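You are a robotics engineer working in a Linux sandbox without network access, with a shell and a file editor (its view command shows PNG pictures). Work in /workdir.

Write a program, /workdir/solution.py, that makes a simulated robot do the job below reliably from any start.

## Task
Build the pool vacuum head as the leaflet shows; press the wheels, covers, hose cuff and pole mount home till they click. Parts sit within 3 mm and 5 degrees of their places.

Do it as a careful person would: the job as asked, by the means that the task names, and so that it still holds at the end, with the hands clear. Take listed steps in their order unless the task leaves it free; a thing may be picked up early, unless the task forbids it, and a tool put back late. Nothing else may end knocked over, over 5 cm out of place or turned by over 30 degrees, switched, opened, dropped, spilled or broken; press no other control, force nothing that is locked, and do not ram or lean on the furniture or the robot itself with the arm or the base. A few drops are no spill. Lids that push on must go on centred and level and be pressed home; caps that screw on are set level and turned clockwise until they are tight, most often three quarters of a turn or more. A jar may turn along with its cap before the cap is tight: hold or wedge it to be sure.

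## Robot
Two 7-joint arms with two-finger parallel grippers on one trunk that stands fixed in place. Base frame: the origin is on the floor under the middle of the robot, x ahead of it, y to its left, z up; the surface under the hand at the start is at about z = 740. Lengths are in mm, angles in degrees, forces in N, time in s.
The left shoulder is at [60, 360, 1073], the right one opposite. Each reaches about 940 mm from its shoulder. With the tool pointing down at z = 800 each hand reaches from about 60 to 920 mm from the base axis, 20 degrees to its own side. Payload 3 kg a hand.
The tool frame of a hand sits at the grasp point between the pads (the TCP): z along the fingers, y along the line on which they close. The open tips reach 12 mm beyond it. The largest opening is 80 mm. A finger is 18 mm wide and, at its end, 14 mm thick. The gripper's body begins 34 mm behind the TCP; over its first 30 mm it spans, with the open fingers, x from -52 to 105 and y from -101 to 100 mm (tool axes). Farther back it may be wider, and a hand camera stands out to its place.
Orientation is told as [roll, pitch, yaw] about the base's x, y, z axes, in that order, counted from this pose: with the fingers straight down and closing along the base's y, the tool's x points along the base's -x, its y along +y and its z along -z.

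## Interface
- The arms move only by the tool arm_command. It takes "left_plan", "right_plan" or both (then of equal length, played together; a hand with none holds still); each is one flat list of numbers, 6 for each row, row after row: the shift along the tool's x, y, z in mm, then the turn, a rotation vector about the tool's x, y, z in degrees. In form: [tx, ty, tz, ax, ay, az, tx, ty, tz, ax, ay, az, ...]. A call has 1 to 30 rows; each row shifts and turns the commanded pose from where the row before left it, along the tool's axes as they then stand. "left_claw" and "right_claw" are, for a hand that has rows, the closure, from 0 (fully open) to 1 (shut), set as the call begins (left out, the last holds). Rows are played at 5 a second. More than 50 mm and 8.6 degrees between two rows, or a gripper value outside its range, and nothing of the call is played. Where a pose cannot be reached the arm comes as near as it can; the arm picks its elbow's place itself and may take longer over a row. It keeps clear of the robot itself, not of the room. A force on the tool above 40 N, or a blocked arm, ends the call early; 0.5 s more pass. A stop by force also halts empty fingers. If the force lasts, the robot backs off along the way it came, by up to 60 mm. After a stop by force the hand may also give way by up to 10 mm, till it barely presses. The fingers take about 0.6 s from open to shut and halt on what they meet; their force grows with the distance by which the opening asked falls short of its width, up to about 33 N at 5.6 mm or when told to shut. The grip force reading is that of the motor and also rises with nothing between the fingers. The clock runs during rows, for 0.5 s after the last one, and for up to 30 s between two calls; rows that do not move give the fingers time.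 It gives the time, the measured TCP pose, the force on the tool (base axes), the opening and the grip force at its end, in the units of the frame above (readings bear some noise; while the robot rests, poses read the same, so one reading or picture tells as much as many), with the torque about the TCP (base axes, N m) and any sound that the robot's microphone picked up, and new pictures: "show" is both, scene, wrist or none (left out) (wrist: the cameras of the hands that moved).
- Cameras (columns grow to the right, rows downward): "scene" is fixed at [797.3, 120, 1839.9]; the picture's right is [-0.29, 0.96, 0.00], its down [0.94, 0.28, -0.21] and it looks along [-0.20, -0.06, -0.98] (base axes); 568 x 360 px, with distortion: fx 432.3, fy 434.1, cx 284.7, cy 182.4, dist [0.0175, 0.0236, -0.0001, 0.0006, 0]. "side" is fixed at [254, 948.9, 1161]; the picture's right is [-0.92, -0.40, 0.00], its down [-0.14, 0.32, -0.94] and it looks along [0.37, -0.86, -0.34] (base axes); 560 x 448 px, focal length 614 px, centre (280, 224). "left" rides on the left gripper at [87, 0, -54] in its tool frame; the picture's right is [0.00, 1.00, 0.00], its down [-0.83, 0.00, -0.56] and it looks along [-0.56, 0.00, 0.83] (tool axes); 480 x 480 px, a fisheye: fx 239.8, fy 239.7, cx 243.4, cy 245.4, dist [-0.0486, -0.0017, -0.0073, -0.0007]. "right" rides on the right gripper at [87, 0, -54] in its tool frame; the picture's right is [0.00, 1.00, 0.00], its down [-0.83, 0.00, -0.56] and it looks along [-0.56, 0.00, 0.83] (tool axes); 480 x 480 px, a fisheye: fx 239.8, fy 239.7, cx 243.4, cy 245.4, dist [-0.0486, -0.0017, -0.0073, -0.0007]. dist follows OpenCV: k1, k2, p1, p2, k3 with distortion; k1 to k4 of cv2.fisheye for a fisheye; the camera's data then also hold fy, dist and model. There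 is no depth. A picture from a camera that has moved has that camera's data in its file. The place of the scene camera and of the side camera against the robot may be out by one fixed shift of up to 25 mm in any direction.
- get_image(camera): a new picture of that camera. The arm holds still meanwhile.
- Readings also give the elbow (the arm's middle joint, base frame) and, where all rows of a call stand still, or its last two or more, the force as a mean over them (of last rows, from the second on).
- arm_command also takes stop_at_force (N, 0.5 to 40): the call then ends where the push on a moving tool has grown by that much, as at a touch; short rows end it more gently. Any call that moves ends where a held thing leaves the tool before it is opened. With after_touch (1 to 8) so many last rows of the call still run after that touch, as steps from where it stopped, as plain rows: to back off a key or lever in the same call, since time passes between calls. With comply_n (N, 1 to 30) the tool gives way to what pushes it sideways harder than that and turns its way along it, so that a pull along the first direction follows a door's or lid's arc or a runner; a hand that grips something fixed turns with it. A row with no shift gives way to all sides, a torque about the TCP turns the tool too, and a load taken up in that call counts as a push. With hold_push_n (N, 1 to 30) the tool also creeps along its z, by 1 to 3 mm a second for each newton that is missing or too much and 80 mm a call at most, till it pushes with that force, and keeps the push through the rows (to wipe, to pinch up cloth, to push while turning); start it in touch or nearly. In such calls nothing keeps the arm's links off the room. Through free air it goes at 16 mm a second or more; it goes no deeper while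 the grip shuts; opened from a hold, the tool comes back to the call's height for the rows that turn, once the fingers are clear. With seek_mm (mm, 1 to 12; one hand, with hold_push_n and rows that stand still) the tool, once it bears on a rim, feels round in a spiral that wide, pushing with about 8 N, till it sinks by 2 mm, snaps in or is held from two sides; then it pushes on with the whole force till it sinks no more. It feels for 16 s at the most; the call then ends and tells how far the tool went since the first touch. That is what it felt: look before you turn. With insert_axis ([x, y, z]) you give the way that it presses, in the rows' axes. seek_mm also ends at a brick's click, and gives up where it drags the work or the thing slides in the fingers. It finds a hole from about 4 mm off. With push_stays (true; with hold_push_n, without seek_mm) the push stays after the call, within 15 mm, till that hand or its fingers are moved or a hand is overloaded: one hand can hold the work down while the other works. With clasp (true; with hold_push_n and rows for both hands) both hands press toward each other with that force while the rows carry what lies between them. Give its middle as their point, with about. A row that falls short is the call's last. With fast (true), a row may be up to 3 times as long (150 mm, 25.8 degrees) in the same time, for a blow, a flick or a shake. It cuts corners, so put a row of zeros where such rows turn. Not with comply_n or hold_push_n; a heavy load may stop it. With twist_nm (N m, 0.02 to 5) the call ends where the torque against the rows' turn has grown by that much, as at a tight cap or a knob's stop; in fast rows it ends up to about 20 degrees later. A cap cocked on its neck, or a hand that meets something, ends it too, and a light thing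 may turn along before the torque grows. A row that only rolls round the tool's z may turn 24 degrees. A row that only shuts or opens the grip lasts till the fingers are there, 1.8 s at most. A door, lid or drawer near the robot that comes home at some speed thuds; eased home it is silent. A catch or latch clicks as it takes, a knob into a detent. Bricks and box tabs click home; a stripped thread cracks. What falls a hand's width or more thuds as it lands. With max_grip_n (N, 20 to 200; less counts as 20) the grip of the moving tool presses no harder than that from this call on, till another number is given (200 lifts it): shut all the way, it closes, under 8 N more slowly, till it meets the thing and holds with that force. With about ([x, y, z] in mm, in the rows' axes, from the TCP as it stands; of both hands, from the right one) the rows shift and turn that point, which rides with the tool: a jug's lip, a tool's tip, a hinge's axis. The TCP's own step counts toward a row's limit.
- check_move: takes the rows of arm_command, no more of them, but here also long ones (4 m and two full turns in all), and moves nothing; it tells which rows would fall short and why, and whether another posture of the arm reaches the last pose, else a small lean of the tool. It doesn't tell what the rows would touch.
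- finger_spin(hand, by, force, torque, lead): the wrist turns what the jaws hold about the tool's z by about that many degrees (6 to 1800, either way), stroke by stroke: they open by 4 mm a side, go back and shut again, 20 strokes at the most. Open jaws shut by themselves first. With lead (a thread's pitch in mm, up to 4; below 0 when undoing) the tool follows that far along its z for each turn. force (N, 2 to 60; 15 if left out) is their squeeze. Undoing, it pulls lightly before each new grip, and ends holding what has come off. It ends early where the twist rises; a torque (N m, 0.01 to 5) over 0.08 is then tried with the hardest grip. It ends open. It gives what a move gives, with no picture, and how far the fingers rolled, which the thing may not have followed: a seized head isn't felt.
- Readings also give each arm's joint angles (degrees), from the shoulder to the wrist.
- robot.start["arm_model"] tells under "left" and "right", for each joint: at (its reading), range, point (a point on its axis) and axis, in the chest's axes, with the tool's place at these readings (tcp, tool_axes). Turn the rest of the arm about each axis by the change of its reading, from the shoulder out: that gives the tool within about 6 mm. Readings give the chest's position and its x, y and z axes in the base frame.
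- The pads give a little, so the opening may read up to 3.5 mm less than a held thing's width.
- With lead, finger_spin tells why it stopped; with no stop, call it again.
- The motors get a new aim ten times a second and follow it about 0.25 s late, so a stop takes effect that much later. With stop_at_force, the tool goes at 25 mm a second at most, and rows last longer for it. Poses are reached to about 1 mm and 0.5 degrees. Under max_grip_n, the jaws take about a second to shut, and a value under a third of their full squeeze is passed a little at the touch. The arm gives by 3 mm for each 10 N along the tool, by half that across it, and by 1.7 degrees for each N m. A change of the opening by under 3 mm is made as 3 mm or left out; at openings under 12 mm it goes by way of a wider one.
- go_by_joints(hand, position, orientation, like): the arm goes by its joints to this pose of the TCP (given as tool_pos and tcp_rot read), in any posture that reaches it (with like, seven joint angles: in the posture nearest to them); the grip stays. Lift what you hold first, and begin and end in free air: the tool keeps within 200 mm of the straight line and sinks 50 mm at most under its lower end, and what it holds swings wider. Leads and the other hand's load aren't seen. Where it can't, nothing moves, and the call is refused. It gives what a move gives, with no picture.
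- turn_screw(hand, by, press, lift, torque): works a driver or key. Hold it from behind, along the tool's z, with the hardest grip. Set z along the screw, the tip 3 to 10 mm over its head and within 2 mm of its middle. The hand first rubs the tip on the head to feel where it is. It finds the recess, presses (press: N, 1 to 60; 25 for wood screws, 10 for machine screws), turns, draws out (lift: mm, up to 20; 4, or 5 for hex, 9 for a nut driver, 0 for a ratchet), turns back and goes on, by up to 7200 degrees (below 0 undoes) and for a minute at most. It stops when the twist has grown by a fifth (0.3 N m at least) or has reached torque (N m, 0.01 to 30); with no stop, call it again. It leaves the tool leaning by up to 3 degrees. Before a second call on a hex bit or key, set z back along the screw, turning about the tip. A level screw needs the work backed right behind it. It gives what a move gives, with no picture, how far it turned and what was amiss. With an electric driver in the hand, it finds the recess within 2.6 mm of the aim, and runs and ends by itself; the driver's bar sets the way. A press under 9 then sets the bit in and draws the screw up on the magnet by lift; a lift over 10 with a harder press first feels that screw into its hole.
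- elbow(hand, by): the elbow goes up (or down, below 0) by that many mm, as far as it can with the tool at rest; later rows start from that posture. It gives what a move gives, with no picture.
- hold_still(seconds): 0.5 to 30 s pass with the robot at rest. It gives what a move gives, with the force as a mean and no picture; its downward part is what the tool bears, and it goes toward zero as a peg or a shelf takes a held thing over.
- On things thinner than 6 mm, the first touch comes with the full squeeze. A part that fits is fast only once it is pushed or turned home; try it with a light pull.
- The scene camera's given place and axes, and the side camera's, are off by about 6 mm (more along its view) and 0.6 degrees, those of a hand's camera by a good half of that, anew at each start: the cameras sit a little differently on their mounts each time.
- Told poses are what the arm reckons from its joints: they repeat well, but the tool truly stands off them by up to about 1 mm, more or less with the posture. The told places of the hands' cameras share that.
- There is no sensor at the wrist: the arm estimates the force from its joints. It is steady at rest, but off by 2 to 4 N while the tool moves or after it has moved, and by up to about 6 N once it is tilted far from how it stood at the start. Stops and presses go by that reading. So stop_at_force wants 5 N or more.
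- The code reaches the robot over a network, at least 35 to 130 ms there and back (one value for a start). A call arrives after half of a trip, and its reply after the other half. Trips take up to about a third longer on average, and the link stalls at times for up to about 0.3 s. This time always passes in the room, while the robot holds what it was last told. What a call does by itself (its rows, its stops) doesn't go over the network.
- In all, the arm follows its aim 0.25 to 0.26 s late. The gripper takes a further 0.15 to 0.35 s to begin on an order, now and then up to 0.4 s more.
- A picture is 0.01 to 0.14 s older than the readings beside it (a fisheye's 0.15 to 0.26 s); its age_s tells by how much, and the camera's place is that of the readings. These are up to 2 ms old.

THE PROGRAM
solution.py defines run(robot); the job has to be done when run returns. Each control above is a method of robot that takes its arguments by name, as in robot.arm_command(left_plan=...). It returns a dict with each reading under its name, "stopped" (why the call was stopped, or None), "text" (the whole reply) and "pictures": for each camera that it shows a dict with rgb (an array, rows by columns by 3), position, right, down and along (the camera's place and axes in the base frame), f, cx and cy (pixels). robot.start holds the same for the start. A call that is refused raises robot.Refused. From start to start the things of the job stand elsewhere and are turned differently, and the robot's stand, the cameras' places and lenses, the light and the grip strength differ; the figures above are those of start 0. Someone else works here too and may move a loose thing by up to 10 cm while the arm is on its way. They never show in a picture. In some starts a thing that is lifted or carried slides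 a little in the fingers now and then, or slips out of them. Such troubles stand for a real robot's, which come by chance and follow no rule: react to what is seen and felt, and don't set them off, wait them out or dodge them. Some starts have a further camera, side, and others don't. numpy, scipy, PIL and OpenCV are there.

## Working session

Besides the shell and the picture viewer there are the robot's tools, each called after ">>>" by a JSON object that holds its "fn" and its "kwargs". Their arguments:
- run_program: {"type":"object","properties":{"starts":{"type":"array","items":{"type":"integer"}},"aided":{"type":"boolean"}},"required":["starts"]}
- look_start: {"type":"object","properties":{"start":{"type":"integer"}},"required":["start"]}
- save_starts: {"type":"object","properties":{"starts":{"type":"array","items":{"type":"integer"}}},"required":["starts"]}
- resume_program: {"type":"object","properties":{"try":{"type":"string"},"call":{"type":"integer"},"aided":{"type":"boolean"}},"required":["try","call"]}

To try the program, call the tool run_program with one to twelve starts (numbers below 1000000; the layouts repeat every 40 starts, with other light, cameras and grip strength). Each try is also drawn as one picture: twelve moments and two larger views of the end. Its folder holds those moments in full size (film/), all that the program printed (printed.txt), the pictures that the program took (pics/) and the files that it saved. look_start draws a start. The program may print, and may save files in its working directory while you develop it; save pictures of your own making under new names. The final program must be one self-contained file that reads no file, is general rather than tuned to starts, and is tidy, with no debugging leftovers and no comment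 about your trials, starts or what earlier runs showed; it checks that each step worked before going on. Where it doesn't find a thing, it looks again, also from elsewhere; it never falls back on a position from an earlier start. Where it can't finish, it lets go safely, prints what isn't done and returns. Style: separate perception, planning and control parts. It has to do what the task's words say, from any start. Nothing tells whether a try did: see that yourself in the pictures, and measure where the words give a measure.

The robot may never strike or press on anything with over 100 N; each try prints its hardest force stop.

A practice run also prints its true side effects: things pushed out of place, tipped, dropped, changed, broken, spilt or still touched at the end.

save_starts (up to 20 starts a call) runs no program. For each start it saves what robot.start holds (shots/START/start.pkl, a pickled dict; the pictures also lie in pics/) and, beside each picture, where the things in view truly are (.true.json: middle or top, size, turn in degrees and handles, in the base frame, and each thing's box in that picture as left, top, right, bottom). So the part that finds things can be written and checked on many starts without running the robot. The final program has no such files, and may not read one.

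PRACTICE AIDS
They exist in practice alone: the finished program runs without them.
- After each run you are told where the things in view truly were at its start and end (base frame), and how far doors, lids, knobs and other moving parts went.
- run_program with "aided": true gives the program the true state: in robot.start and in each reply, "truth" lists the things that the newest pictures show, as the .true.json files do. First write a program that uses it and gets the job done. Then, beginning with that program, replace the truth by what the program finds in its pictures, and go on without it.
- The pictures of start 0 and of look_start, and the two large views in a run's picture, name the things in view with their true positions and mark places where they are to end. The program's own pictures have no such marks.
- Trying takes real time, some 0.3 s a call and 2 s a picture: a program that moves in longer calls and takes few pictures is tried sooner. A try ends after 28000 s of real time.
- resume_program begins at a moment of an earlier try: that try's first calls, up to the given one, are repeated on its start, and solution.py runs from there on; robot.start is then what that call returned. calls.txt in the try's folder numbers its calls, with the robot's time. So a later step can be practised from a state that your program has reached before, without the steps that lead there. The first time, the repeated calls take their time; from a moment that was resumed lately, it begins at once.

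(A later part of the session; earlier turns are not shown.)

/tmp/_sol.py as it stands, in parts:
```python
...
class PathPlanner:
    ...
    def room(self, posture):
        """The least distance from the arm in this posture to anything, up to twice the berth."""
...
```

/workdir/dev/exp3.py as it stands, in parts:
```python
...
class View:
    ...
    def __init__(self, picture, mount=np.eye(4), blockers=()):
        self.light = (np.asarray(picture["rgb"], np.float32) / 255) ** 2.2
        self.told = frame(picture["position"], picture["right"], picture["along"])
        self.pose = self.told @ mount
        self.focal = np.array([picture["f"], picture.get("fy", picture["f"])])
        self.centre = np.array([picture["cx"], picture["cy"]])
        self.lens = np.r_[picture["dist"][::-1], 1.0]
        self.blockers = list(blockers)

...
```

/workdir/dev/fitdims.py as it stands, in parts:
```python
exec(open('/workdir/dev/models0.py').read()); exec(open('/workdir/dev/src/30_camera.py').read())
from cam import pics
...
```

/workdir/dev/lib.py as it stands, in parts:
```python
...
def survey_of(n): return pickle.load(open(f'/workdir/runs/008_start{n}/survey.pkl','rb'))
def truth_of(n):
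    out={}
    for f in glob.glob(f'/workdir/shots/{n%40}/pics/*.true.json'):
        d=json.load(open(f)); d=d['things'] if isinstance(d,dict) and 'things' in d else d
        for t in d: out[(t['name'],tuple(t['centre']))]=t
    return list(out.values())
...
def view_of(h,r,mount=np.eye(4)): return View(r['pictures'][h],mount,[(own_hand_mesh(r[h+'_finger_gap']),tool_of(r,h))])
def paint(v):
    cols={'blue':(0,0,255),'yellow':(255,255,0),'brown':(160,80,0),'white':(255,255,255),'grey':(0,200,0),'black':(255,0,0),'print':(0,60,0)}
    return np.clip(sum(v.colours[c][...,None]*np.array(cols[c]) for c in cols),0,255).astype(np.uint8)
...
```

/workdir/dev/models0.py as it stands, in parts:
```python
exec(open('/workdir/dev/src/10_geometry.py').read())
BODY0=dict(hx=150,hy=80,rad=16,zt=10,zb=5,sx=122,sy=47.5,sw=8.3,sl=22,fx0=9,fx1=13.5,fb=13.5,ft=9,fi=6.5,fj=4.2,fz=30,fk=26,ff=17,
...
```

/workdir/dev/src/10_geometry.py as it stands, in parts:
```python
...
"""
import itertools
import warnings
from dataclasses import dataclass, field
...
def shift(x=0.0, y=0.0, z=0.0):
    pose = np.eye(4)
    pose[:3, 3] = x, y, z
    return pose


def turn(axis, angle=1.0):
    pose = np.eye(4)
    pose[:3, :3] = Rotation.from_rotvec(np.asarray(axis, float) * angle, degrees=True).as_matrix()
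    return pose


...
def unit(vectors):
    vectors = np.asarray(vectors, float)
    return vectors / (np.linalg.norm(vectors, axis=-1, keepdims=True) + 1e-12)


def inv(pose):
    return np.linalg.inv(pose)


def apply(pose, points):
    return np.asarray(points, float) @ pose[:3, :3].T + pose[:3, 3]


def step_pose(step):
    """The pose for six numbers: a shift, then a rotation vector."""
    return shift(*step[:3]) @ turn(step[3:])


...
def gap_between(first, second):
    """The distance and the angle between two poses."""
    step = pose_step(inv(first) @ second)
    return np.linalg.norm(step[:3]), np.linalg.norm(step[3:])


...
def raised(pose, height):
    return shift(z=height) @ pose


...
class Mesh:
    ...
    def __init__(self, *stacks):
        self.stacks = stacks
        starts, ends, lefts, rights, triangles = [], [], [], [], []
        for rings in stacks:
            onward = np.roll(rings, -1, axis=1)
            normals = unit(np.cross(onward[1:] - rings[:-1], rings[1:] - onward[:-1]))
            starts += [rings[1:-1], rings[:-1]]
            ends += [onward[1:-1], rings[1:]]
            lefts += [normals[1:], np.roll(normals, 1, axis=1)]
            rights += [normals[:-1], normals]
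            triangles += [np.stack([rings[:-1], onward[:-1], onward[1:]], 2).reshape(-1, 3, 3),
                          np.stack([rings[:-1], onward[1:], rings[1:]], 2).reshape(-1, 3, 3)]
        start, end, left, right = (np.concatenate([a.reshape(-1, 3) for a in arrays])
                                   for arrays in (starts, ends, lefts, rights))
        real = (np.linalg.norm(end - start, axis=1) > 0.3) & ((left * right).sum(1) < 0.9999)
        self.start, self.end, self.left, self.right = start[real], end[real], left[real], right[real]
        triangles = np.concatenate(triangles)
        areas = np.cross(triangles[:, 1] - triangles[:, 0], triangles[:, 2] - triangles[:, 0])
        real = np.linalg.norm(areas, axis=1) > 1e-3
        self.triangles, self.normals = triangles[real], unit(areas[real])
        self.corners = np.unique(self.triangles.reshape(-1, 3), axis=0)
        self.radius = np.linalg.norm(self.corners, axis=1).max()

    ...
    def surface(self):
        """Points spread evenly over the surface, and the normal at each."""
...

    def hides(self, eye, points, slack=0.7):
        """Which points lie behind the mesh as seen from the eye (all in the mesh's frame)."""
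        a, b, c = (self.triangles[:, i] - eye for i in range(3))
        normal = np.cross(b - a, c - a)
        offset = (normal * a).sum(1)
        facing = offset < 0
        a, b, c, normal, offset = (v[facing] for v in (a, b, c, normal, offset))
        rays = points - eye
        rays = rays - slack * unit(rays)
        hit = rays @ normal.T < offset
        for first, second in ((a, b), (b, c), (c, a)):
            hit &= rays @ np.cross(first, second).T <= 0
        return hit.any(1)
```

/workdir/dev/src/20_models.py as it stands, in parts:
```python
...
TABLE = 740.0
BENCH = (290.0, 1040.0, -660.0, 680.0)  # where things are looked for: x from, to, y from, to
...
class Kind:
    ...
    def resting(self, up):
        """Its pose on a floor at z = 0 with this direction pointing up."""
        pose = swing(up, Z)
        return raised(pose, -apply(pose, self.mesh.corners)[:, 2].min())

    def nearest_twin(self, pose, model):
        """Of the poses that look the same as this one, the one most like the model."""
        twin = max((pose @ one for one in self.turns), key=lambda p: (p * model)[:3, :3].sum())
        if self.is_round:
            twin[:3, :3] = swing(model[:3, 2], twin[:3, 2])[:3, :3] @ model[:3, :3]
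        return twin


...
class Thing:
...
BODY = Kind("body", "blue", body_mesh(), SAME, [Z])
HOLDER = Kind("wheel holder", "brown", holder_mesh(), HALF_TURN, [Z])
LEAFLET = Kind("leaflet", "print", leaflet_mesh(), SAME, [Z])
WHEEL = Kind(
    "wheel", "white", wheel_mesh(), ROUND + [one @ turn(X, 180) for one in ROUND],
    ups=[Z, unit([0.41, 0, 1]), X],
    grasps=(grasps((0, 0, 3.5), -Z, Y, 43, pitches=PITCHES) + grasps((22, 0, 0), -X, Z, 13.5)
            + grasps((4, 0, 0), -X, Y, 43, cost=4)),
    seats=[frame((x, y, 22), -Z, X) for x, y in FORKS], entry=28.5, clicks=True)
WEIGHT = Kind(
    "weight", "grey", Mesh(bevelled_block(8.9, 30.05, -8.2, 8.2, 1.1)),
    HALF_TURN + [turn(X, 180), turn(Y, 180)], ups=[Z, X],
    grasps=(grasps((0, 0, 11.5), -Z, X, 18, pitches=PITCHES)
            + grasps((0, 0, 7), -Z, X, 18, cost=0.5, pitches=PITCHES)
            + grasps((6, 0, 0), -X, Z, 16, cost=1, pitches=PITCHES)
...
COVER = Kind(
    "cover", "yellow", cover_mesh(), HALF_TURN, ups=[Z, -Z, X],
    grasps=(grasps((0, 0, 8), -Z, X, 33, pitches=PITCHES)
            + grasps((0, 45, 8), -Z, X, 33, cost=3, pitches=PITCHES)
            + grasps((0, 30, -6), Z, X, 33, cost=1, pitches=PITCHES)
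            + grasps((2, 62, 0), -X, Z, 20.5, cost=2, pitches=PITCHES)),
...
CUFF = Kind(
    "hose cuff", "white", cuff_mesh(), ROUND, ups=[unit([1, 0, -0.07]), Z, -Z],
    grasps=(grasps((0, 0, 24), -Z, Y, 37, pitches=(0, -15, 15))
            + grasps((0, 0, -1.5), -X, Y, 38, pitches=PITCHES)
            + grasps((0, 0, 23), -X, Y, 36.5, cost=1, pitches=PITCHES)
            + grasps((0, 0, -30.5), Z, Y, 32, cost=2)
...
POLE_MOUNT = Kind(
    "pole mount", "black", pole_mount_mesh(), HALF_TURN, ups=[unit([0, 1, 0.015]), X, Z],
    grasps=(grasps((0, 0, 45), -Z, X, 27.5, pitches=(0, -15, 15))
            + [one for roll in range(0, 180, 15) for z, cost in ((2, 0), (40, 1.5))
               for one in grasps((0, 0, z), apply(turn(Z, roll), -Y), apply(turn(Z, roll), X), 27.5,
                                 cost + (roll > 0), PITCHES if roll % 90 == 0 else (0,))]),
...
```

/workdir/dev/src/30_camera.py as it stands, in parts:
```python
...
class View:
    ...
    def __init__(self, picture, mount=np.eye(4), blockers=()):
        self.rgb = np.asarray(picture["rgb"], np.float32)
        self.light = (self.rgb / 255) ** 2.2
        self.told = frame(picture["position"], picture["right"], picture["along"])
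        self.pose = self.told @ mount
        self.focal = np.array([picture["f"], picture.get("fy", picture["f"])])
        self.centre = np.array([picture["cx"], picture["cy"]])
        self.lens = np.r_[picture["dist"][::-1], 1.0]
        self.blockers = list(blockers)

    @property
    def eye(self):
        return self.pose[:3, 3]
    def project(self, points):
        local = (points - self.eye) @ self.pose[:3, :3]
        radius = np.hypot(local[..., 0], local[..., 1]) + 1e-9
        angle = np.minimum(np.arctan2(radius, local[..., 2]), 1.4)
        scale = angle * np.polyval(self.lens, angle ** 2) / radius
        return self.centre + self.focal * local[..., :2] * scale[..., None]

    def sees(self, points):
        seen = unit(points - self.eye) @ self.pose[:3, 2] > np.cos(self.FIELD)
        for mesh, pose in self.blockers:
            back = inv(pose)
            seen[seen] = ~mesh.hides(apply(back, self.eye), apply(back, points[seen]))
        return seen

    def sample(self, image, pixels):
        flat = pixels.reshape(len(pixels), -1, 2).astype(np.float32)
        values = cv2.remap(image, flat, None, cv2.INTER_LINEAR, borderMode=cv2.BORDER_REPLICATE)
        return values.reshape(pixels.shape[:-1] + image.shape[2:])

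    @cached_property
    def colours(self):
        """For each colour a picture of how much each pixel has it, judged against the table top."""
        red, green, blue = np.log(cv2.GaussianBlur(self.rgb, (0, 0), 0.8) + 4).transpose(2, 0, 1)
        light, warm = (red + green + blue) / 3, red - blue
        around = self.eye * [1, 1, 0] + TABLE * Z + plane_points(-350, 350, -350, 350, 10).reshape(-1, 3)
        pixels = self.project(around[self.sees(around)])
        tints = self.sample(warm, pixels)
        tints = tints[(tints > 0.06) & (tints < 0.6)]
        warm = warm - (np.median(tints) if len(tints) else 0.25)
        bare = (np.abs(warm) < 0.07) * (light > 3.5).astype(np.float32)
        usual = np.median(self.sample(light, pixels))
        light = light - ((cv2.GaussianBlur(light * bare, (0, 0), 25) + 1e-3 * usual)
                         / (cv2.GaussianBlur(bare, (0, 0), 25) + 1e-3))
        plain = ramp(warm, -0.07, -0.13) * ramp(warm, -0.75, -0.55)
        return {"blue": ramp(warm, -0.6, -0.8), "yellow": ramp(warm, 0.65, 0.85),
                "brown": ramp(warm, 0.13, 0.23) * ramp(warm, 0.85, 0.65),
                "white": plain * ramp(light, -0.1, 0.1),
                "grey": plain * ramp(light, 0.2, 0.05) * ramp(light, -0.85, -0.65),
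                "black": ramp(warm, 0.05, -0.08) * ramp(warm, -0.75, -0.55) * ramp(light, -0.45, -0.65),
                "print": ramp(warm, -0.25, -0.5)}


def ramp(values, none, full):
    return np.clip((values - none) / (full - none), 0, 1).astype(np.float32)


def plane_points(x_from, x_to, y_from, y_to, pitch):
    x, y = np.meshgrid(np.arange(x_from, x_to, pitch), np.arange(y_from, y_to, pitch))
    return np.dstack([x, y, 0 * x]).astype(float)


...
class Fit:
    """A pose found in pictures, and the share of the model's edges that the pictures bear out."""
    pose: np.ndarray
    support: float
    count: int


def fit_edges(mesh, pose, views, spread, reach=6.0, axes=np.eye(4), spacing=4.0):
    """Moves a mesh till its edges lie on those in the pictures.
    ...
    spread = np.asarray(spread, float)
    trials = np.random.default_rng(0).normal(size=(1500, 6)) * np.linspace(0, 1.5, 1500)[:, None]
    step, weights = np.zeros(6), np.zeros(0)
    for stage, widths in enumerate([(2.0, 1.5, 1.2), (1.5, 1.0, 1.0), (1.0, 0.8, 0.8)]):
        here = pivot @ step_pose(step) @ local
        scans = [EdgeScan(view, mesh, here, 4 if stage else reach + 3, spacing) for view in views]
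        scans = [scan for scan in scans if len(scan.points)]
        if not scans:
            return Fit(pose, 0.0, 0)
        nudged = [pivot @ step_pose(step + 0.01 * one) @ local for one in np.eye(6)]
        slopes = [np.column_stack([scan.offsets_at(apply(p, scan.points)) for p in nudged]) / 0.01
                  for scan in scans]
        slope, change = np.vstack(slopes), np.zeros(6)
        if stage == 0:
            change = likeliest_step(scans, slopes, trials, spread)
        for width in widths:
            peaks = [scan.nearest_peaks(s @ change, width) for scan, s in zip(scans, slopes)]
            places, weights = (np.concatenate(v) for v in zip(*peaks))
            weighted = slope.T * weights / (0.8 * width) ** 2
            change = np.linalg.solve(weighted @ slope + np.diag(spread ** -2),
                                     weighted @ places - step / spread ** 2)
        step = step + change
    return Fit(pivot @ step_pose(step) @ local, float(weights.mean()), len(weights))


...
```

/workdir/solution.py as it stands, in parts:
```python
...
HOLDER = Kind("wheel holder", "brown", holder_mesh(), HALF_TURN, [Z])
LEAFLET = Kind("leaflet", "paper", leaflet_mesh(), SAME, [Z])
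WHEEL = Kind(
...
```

View /workdir/out/m.png

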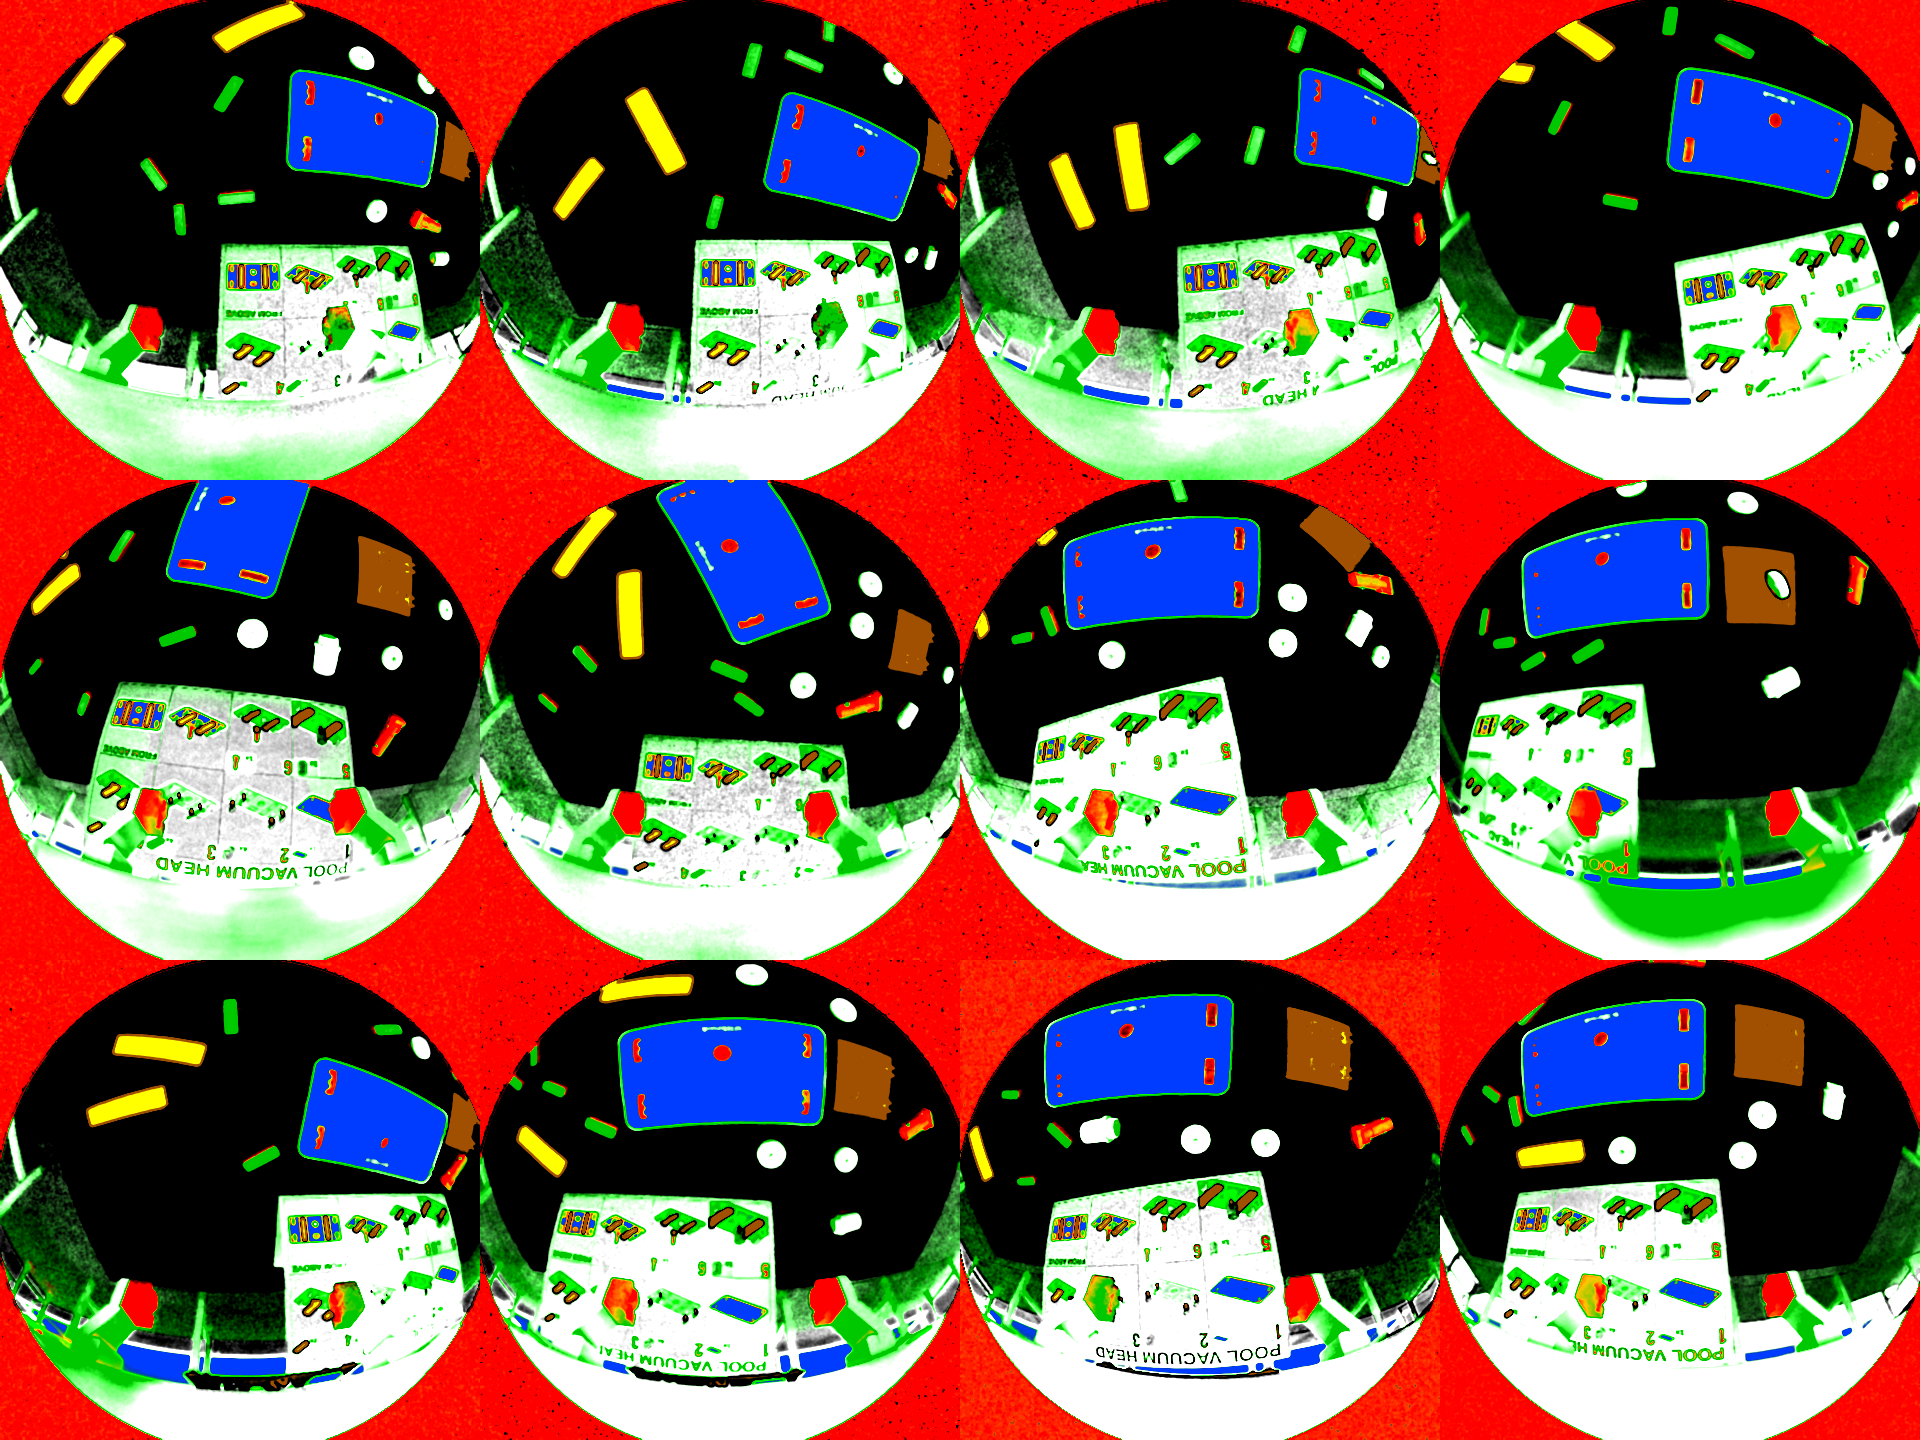

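```bash
cd /workdir/dev; python - <<'E'
p='src/10_geometry.py'; s=open(p).read()
old=s[s.index('    def hides(self, eye, points, slack=0.7):'):]
new='''    def hides(self, eye, points, slack=0.7):
        """Which points lie behind the mesh as seen from the eye (all in the mesh's frame)."""
        rays = points - eye
        hit = np.linalg.norm(np.cross(unit(rays), eye), axis=1) < self.radius
        if hit.any():
            a, b, c = (self.triangles[self.normals @ eye > self.offsets][:, i] - eye for i in range(3))
            normal = np.cross(b - a, c - a)
            rays = rays[hit] - slack * unit(rays[hit])
            behind = rays @ normal.T < (normal * a).sum(1)
            for first, second in ((a, b), (b, c), (c, a)):
                behind &= rays @ np.cross(first, second).T <= 0
            hit[hit] = behind.any(1)
        return hit
'''
s=s.replace(old,new)
s=s.replace('''        self.corners = np.unique''','''        self.offsets = (self.normals * self.triangles[:, 0]).sum(1)
        self.corners = np.unique''')
open(p,'w').write(s)
p='src/20_models.py'; s=open(p).read(); s=s.replace('"leaflet", "print"','"leaflet", "paper"'); open(p,'w').write(s)
p='src/30_camera.py'; s=open(p).read()
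s=s.replace('''"print": ramp(warm, -0.25, -0.5)}''','''"paper": ramp(np.abs(warm), 0.07, 0.13)}''')
s=s.replace('''    support: float
    count: int
''','''    support: float = 0.0
    count: int = 0
    information: np.ndarray = None
''')
s=s.replace("return Fit(pose, 0.0, 0)","return Fit(pose)")
s=s.replace("return Fit(pivot @ step_pose(step) @ local, float(weights.mean()), len(weights))","return Fit(pivot @ step_pose(step) @ local, float(weights.mean()), len(weights), weighted @ slope)")
s=s.replace('''    def sees(self, points):
        seen = unit(points - self.eye) @ self.pose[:3, 2] > np.cos(self.FIELD)
''','''    def past(self, things):
        """The same view with these things blocking its sight as well."""
        view = copy.copy(self)
        view.blockers = self.blockers + [(thing.kind.mesh, thing.pose) for thing in things]
        return view

    def sees(self, points):
        seen = unit(points - self.eye) @ self.pose[:3, 2] > np.cos(self.FIELD)
''')
s=s.replace('''        self.blockers = list(blockers)

''','''        self.blockers = list(blockers)
        self.colours = self.classify(np.asarray(picture["rgb"], np.float32))

''')
s=s.replace('''        self.rgb = np.asarray(picture["rgb"], np.float32)
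        self.light = (self.rgb / 255) ** 2.2
''','''        self.light = (np.asarray(picture["rgb"], np.float32) / 255) ** 2.2
''')
s=s.replace('''    @cached_property
    def colours(self):''','''    def classify(self, rgb):''').replace("cv2.GaussianBlur(self.rgb,","cv2.GaussianBlur(rgb,")
s=s.replace('''        pixels = self.project(around[self.sees(around)])
''','''        pixels = np.vstack([self.centre, self.project(around[self.sees(around)])])
''')
open(p,'w').write(s)
p='src/10_geometry.py'; s=open(p).read(); s=s.replace("import itertools\n","import copy\nimport itertools\n"); open(p,'w').write(s)
p='lib.py'; s=open(p).read(); s=s.replace(",'print':(0,60,0)",""); open(p,'w').write(s)
E
cat > src/32_find.py <<'E'


def colour_match(kind, pose, views):
    """How much of a thing's surface the views see, and how much of that has its colour."""
    points, normals = kind.mesh.surface
    few = slice(None, None, len(points) // 400 + 1)
    points, normals, seen, shown = points[few], normals[few], [0.0], [0.0]
    for view in views:
        eye = apply(inv(pose), view.eye)
        facing = (unit(eye - points) * normals).sum(1)
        area = np.where(facing > 0.15, facing * ~kind.mesh.hides(eye, points), 0)
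        weight = area * view.sees(apply(pose, points)) / (area.sum() + 1e-9)
        seen.append(weight.sum())
        shown.append(weight @ view.sample(view.colours[kind.colour], view.project(apply(pose, points))))
    return max(seen), sum(shown) / (sum(seen) + 1e-9)


def best_views(views, pose, count=3):
    """The views that see a place from nearest by and most nearly from above."""
    around = pose[:3, 3] + 25 * np.array([X, -X, Y, -Y, 0 * Z])
    worth = [view.sees(around).mean() * (view.eye - pose[:3, 3])[2] / ((view.eye - pose[:3, 3]) ** 2).sum()
             for view in views]
    return [views[i] for i in np.argsort(worth)[::-1][:count] if worth[i] > 0.4 * max(worth)]


def evidence(views, colour, grid):
    """How well the views bear out a colour at each point of a level grid, from -1 to 1."""
    total, weights = np.zeros(grid.shape[:2], np.float32), 1e-30
    for view in views:
        sight = grid[1::3, 1::3] - view.eye
        ends = view.eye + sight * (TABLE - view.eye[2]) / sight[..., 2:]
        weight = view.sees(ends.reshape(-1, 3)).reshape(ends.shape[:2]) * (sight[..., 2] / (sight ** 2).sum(2)) ** 4
        weight = cv2.resize(weight, grid.shape[1::-1], interpolation=cv2.INTER_NEAREST)
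        total = total + weight * (2 * view.sample(view.colours[colour], view.project(grid)) - 1)
        weights = weights + weight
    return (total / weights).astype(np.float32)


def footprint(mesh, pose, pitch):
    """A filter that answers to the mesh's outline as seen from above."""
    half = int(mesh.radius / pitch) + 6
    inside = np.zeros((2 * half + 1,) * 2, np.uint8)
    cv2.fillConvexPoly(inside, cv2.convexHull(
        np.rint(16 * (apply(pose, mesh.corners)[:, :2] / pitch + half)).astype(np.int32)), 1, shift=4)
    ring = ndimage.binary_dilation(inside, iterations=4) & (inside == 0)
    return (inside / inside.sum() - 0.5 * ring / ring.sum()).astype(np.float32)


def rough_poses(kind, views, area, rest, count):
    """Poses in one attitude where the kind's colour fills its footprint."""
    pitch = max(3.0, kind.mesh.radius / 45)
    margin = kind.mesh.radius * np.array([-1, 1, -1, 1])
    grid = plane_points(*(area + margin), pitch) + rest[2, 3] * Z
    seen = evidence(views, kind.colour, grid)
    yaws = np.arange(0, 360, 10)
    scores = np.array([cv2.filter2D(seen, -1, footprint(kind.mesh, turn(Z, yaw) @ rest, pitch),
                                    borderType=cv2.BORDER_CONSTANT) for yaw in yaws])
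    best, poses = scores.max(0), []
    peaks = np.argwhere((best == ndimage.maximum_filter(best, 11)) & (best > 0.55))
    for row, column in sorted(peaks, key=lambda peak: -best[tuple(peak)])[:count]:
        here, tried = scores[:, row, column], []
        for index in np.argsort(-here):
            pose = shift(*grid[row, column, :2]) @ turn(Z, yaws[index]) @ rest
            if here[index] > here.max() - 0.15 and len(tried) < 8 and all(
                    gap_between(kind.nearest_twin(pose, other), other)[1] > 0.7 * np.degrees(
                        min(16 / kind.mesh.radius + 0.15, 0.45)) for other in tried):
                tried.append(pose)
        poses += tried
    return poses


@dataclass
class Sighting:
    """A thing as the pictures show it, and how well they do, from 0 to 1."""
    thing: Thing
    quality: float


def sight(kind, pose, views, spread, reach=6.0):
    """Fits a kind near a pose and judges the fit by its edges and its colour."""
    fit = fit_edges(kind.mesh, pose, views, spread, reach, spacing=4.0 if kind.mesh.radius < 100 else 8.0)
    seen, shown = colour_match(kind, fit.pose, views)
    return Sighting(Thing(kind, fit.pose), fit.support * shown * min(1.0, seen / 0.6))


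def overlap(first, second):
    """Whether two things would fill the same room."""
    if gap_between(first.pose, second.pose)[0] > first.kind.mesh.radius + second.kind.mesh.radius:
        return False
    for one, other in ((first, second), (second, first)):
        corners = other.kind.mesh.corners
        points = apply(inv(other.pose) @ one.pose, one.kind.mesh.surface[0])
        if ((points > corners.min(0) + 1) & (points < corners.max(0) - 1)).all(1).mean() > 0.3:
            return True
    return False


def find(kinds, views, known, area=BENCH, floors=(TABLE,), ups=None):
    """Looks for one thing of each of the listed kinds where no known thing is; returns those found."""
    views = [view.past(known) for view in views]
    sightings = []
    for kind in set(kinds):
        for floor, up in itertools.product(floors, ups or kind.ups):
            for pose in rough_poses(kind, views, area, raised(kind.resting(up), floor), kinds.count(kind) + 2):
                loose = kind.mesh.radius / 25
                spread = [4 + loose, 4 + loose, 2.5, 3 / loose, 3 / loose, 12 / loose ** 0.5]
                sightings.append(sight(kind, pose, best_views(views, pose), spread, 7 + loose))
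                sightings[-1].quality *= 1.0 if up is kind.ups[0] else 0.93
    wanted, found = list(kinds), []
    for one in sorted(sightings, key=lambda one: -one.quality):
        if one.thing.kind in wanted and one.quality > 0.1 and not any(overlap(one.thing, other.thing) for other in found):
            wanted.remove(one.thing.kind)
            found.append(one)
    global LAST; LAST = sightings
    return found
E
cat >> lib.py <<'E'
NAMES={'vacuum head body':BODY,'ballast weight':WEIGHT,'wheel':WHEEL,'weight cover':COVER,'hose cuff':CUFF,'pole mount':POLE_MOUNT,'wheel holder':HOLDER,'leaflet':LEAFLET}
def true_pose(t):
    k=NAMES[t['name']]; c=t['centre']; R=turn(Z,t['yaw'])
    if k in (BODY,HOLDER,LEAFLET): return shift(c[0],c[1],740)@R
    if k is CUFF: return shift(*c)@R@turn(Y,94)
    if k is POLE_MOUNT: return shift(*c)@R@turn(X,89)
    return shift(*c)@R
def err_of(thing,truth):
    c=[t for t in truth if NAMES[t['name']] is thing.kind]
    if not c: return None
    t=min(c,key=lambda t:np.linalg.norm(true_pose(t)[:3,3]-thing.pose[:3,3])); P=true_pose(t)
    Q=thing.kind.nearest_twin(thing.pose,P)
    return np.round(Q[:3,3]-P[:3,3],1), round(gap_between(P,Q)[1],1), t.get('tilt')
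E
cat > t.py <<'E'
from lib import *
import lib
for n in map(int,sys.argv[1:]):
    t0=time.time(); st,log=survey_of(n); tr=truth_of(n)
    views=[view_of(h,r) for h,r in log]; known=[]
    print('start',n,round(time.time()-t0,1))
    for kinds in ([BODY],[LEAFLET],[HOLDER],[COVER]*2,[WHEEL]*4+[CUFF],[POLE_MOUNT],[WEIGHT]*4):
        t0=time.time(); f=find(kinds,views,known)
        rest=[s.quality for s in lib.LAST if not any(overlap(s.thing,o.thing) for o in f)]
        print(' ',kinds[0].name,'t',round(time.time()-t0,1),'n',len(lib.LAST),'false best',round(max(rest+[0]),2))
        for s in f: print('     ',s.thing.kind.name,round(s.quality,2),np.round(s.thing.pose[:3,3]),err_of(s.thing,tr))
        known+=[s.thing for s in f]
E
python t.py 3 39
```

```text
start 3 0.3
  body t 0.7 n 2 false best 0
      body 0.48 [606.  -1. 740.] (array([-3.9, -0.7,  0.1]), np.float64(0.9), 0)
  leaflet t 0.7 n 20 false best 0.21
      leaflet 0.5 [938. -24. 737.] (array([ 2. , -1.8, -3.1]), np.float64(0.3), 0)
  wheel holder t 0.4 n 1 false best 0
      wheel holder 0.58 [594. 253. 735.] (array([ 3.6, -2.3, -4.8]), np.float64(0.8), 0)
  cover t 1.3 n 8 false best 0.38
      cover 0.48 [ 564. -420.  752.] (array([-3.6, -1.2,  1.8]), np.float64(0.6), 0)
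      cover 0.42 [ 772. -122.  751.] (array([ 2.7, -0.5,  0.8]), np.float64(1.0), 0)
  wheel t 6.1 n 101 false best 0
      hose cuff 0.65 [668. 368. 755.] (array([ 5.1, -2. , -6.2]), np.float64(2.0), 94)
      wheel 0.61 [379. 235. 752.] (array([ 5. , -1.6, -2.4]), np.float64(1.9), 90)
      wheel 0.55 [714. 240. 750.] (array([ 4.1, -2.6, -3.7]), np.float64(1.9), 90)
      wheel 0.43 [784. 215. 751.] (array([ 4.1, -2.3, -2.8]), np.float64(3.1), 90)
      wheel 0.39 [775.  22. 750.] (array([ 4.4, -2.2, -4.2]), np.float64(2.5), 90)
  pole mount t 1.8 n 8 false best 0.22
      pole mount 0.46 [430. 104. 753.] (array([ 4.4, -0.8, -0.7]), np.float64(0.7), 89)
  weight t 1.1 n 8 false best 0.58
      weight 0.58 [ 684. -363.  750.] (array([-2.9, -1.2,  1.6]), np.float64(3.7), 0)
      weight 0.56 [ 670. -184.  750.] (array([-4.4, -2.2,  2.4]), np.float64(2.5), 0)
      weight 0.56 [ 616. -247.  749.] (array([-3.5, -0.2,  1.2]), np.float64(2.8), 0)
      weight 0.52 [ 616. -248.  748.] (array([-3.4, -0.5,  0.3]), np.float64(88.9), 0)
start 39 0.3
  body t 0.4 n 2 false best 0
      body 0.49 [614.   2. 741.] (array([ 0. , -1.2,  1.3]), np.float64(1.1), 0)
  leaflet t 0.7 n 20 false best 0
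      leaflet 0.52 [ 910. -150.  743.] (array([ 2.7, -0.2,  3.4]), np.float64(0.5), 0)
  wheel holder t 0.4 n 1 false best 0
      wheel holder 0.42 [633. 235. 737.] (array([ 1.1, -3.7, -3.2]), np.float64(0.7), 0)
  cover t 1.3 n 8 false best 0.42
      cover 0.61 [ 429. -111.  753.] (array([-0.2, -1.1,  2.8]), np.float64(1.4), 0)
      cover 0.46 [ 554. -439.  752.] (array([-2.5, -2.5,  2. ]), np.float64(3.6), 0)
  wheel t 5.5 n 83 false best 0
      wheel 0.52 [450.  41. 759.] (array([-0.6, -1.9,  4.6]), np.float64(3.3), 90)
      wheel 0.48 [366. 231. 754.] (array([ 0.7, -3.5, -0.5]), np.float64(0.7), 90)
      hose cuff 0.44 [790. 278. 759.] (array([ 1.3, -4.5, -1.8]), np.float64(1.4), 94)
      wheel 0.42 [487. 202. 756.] (array([ 0.4, -3.6,  2.3]), np.float64(2.2), 90)
  pole mount t 1.8 n 8 false best 0.16
      pole mount 0.5 [574. 423. 750.] (array([ 1.8, -3.3, -3.6]), np.float64(0.8), 89)
  weight t 1.2 n 10 false best 0.66
      weight 0.66 [ 693. -218.  750.] (array([-1.1, -2. ,  2.2]), np.float64(2.7), 0)
      weight 0.65 [737. -34. 751.] (array([-1. , -2.2,  2.9]), np.float64(0.5), 0)
      weight 0.63 [ 634. -274.  751.] (array([-1.1, -1.1,  2.8]), np.float64(0.8), 0)
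      weight 0.63 [ 634. -274.  751.] (array([-1.1, -1.1,  2.7]), np.float64(0.8), 0)
```

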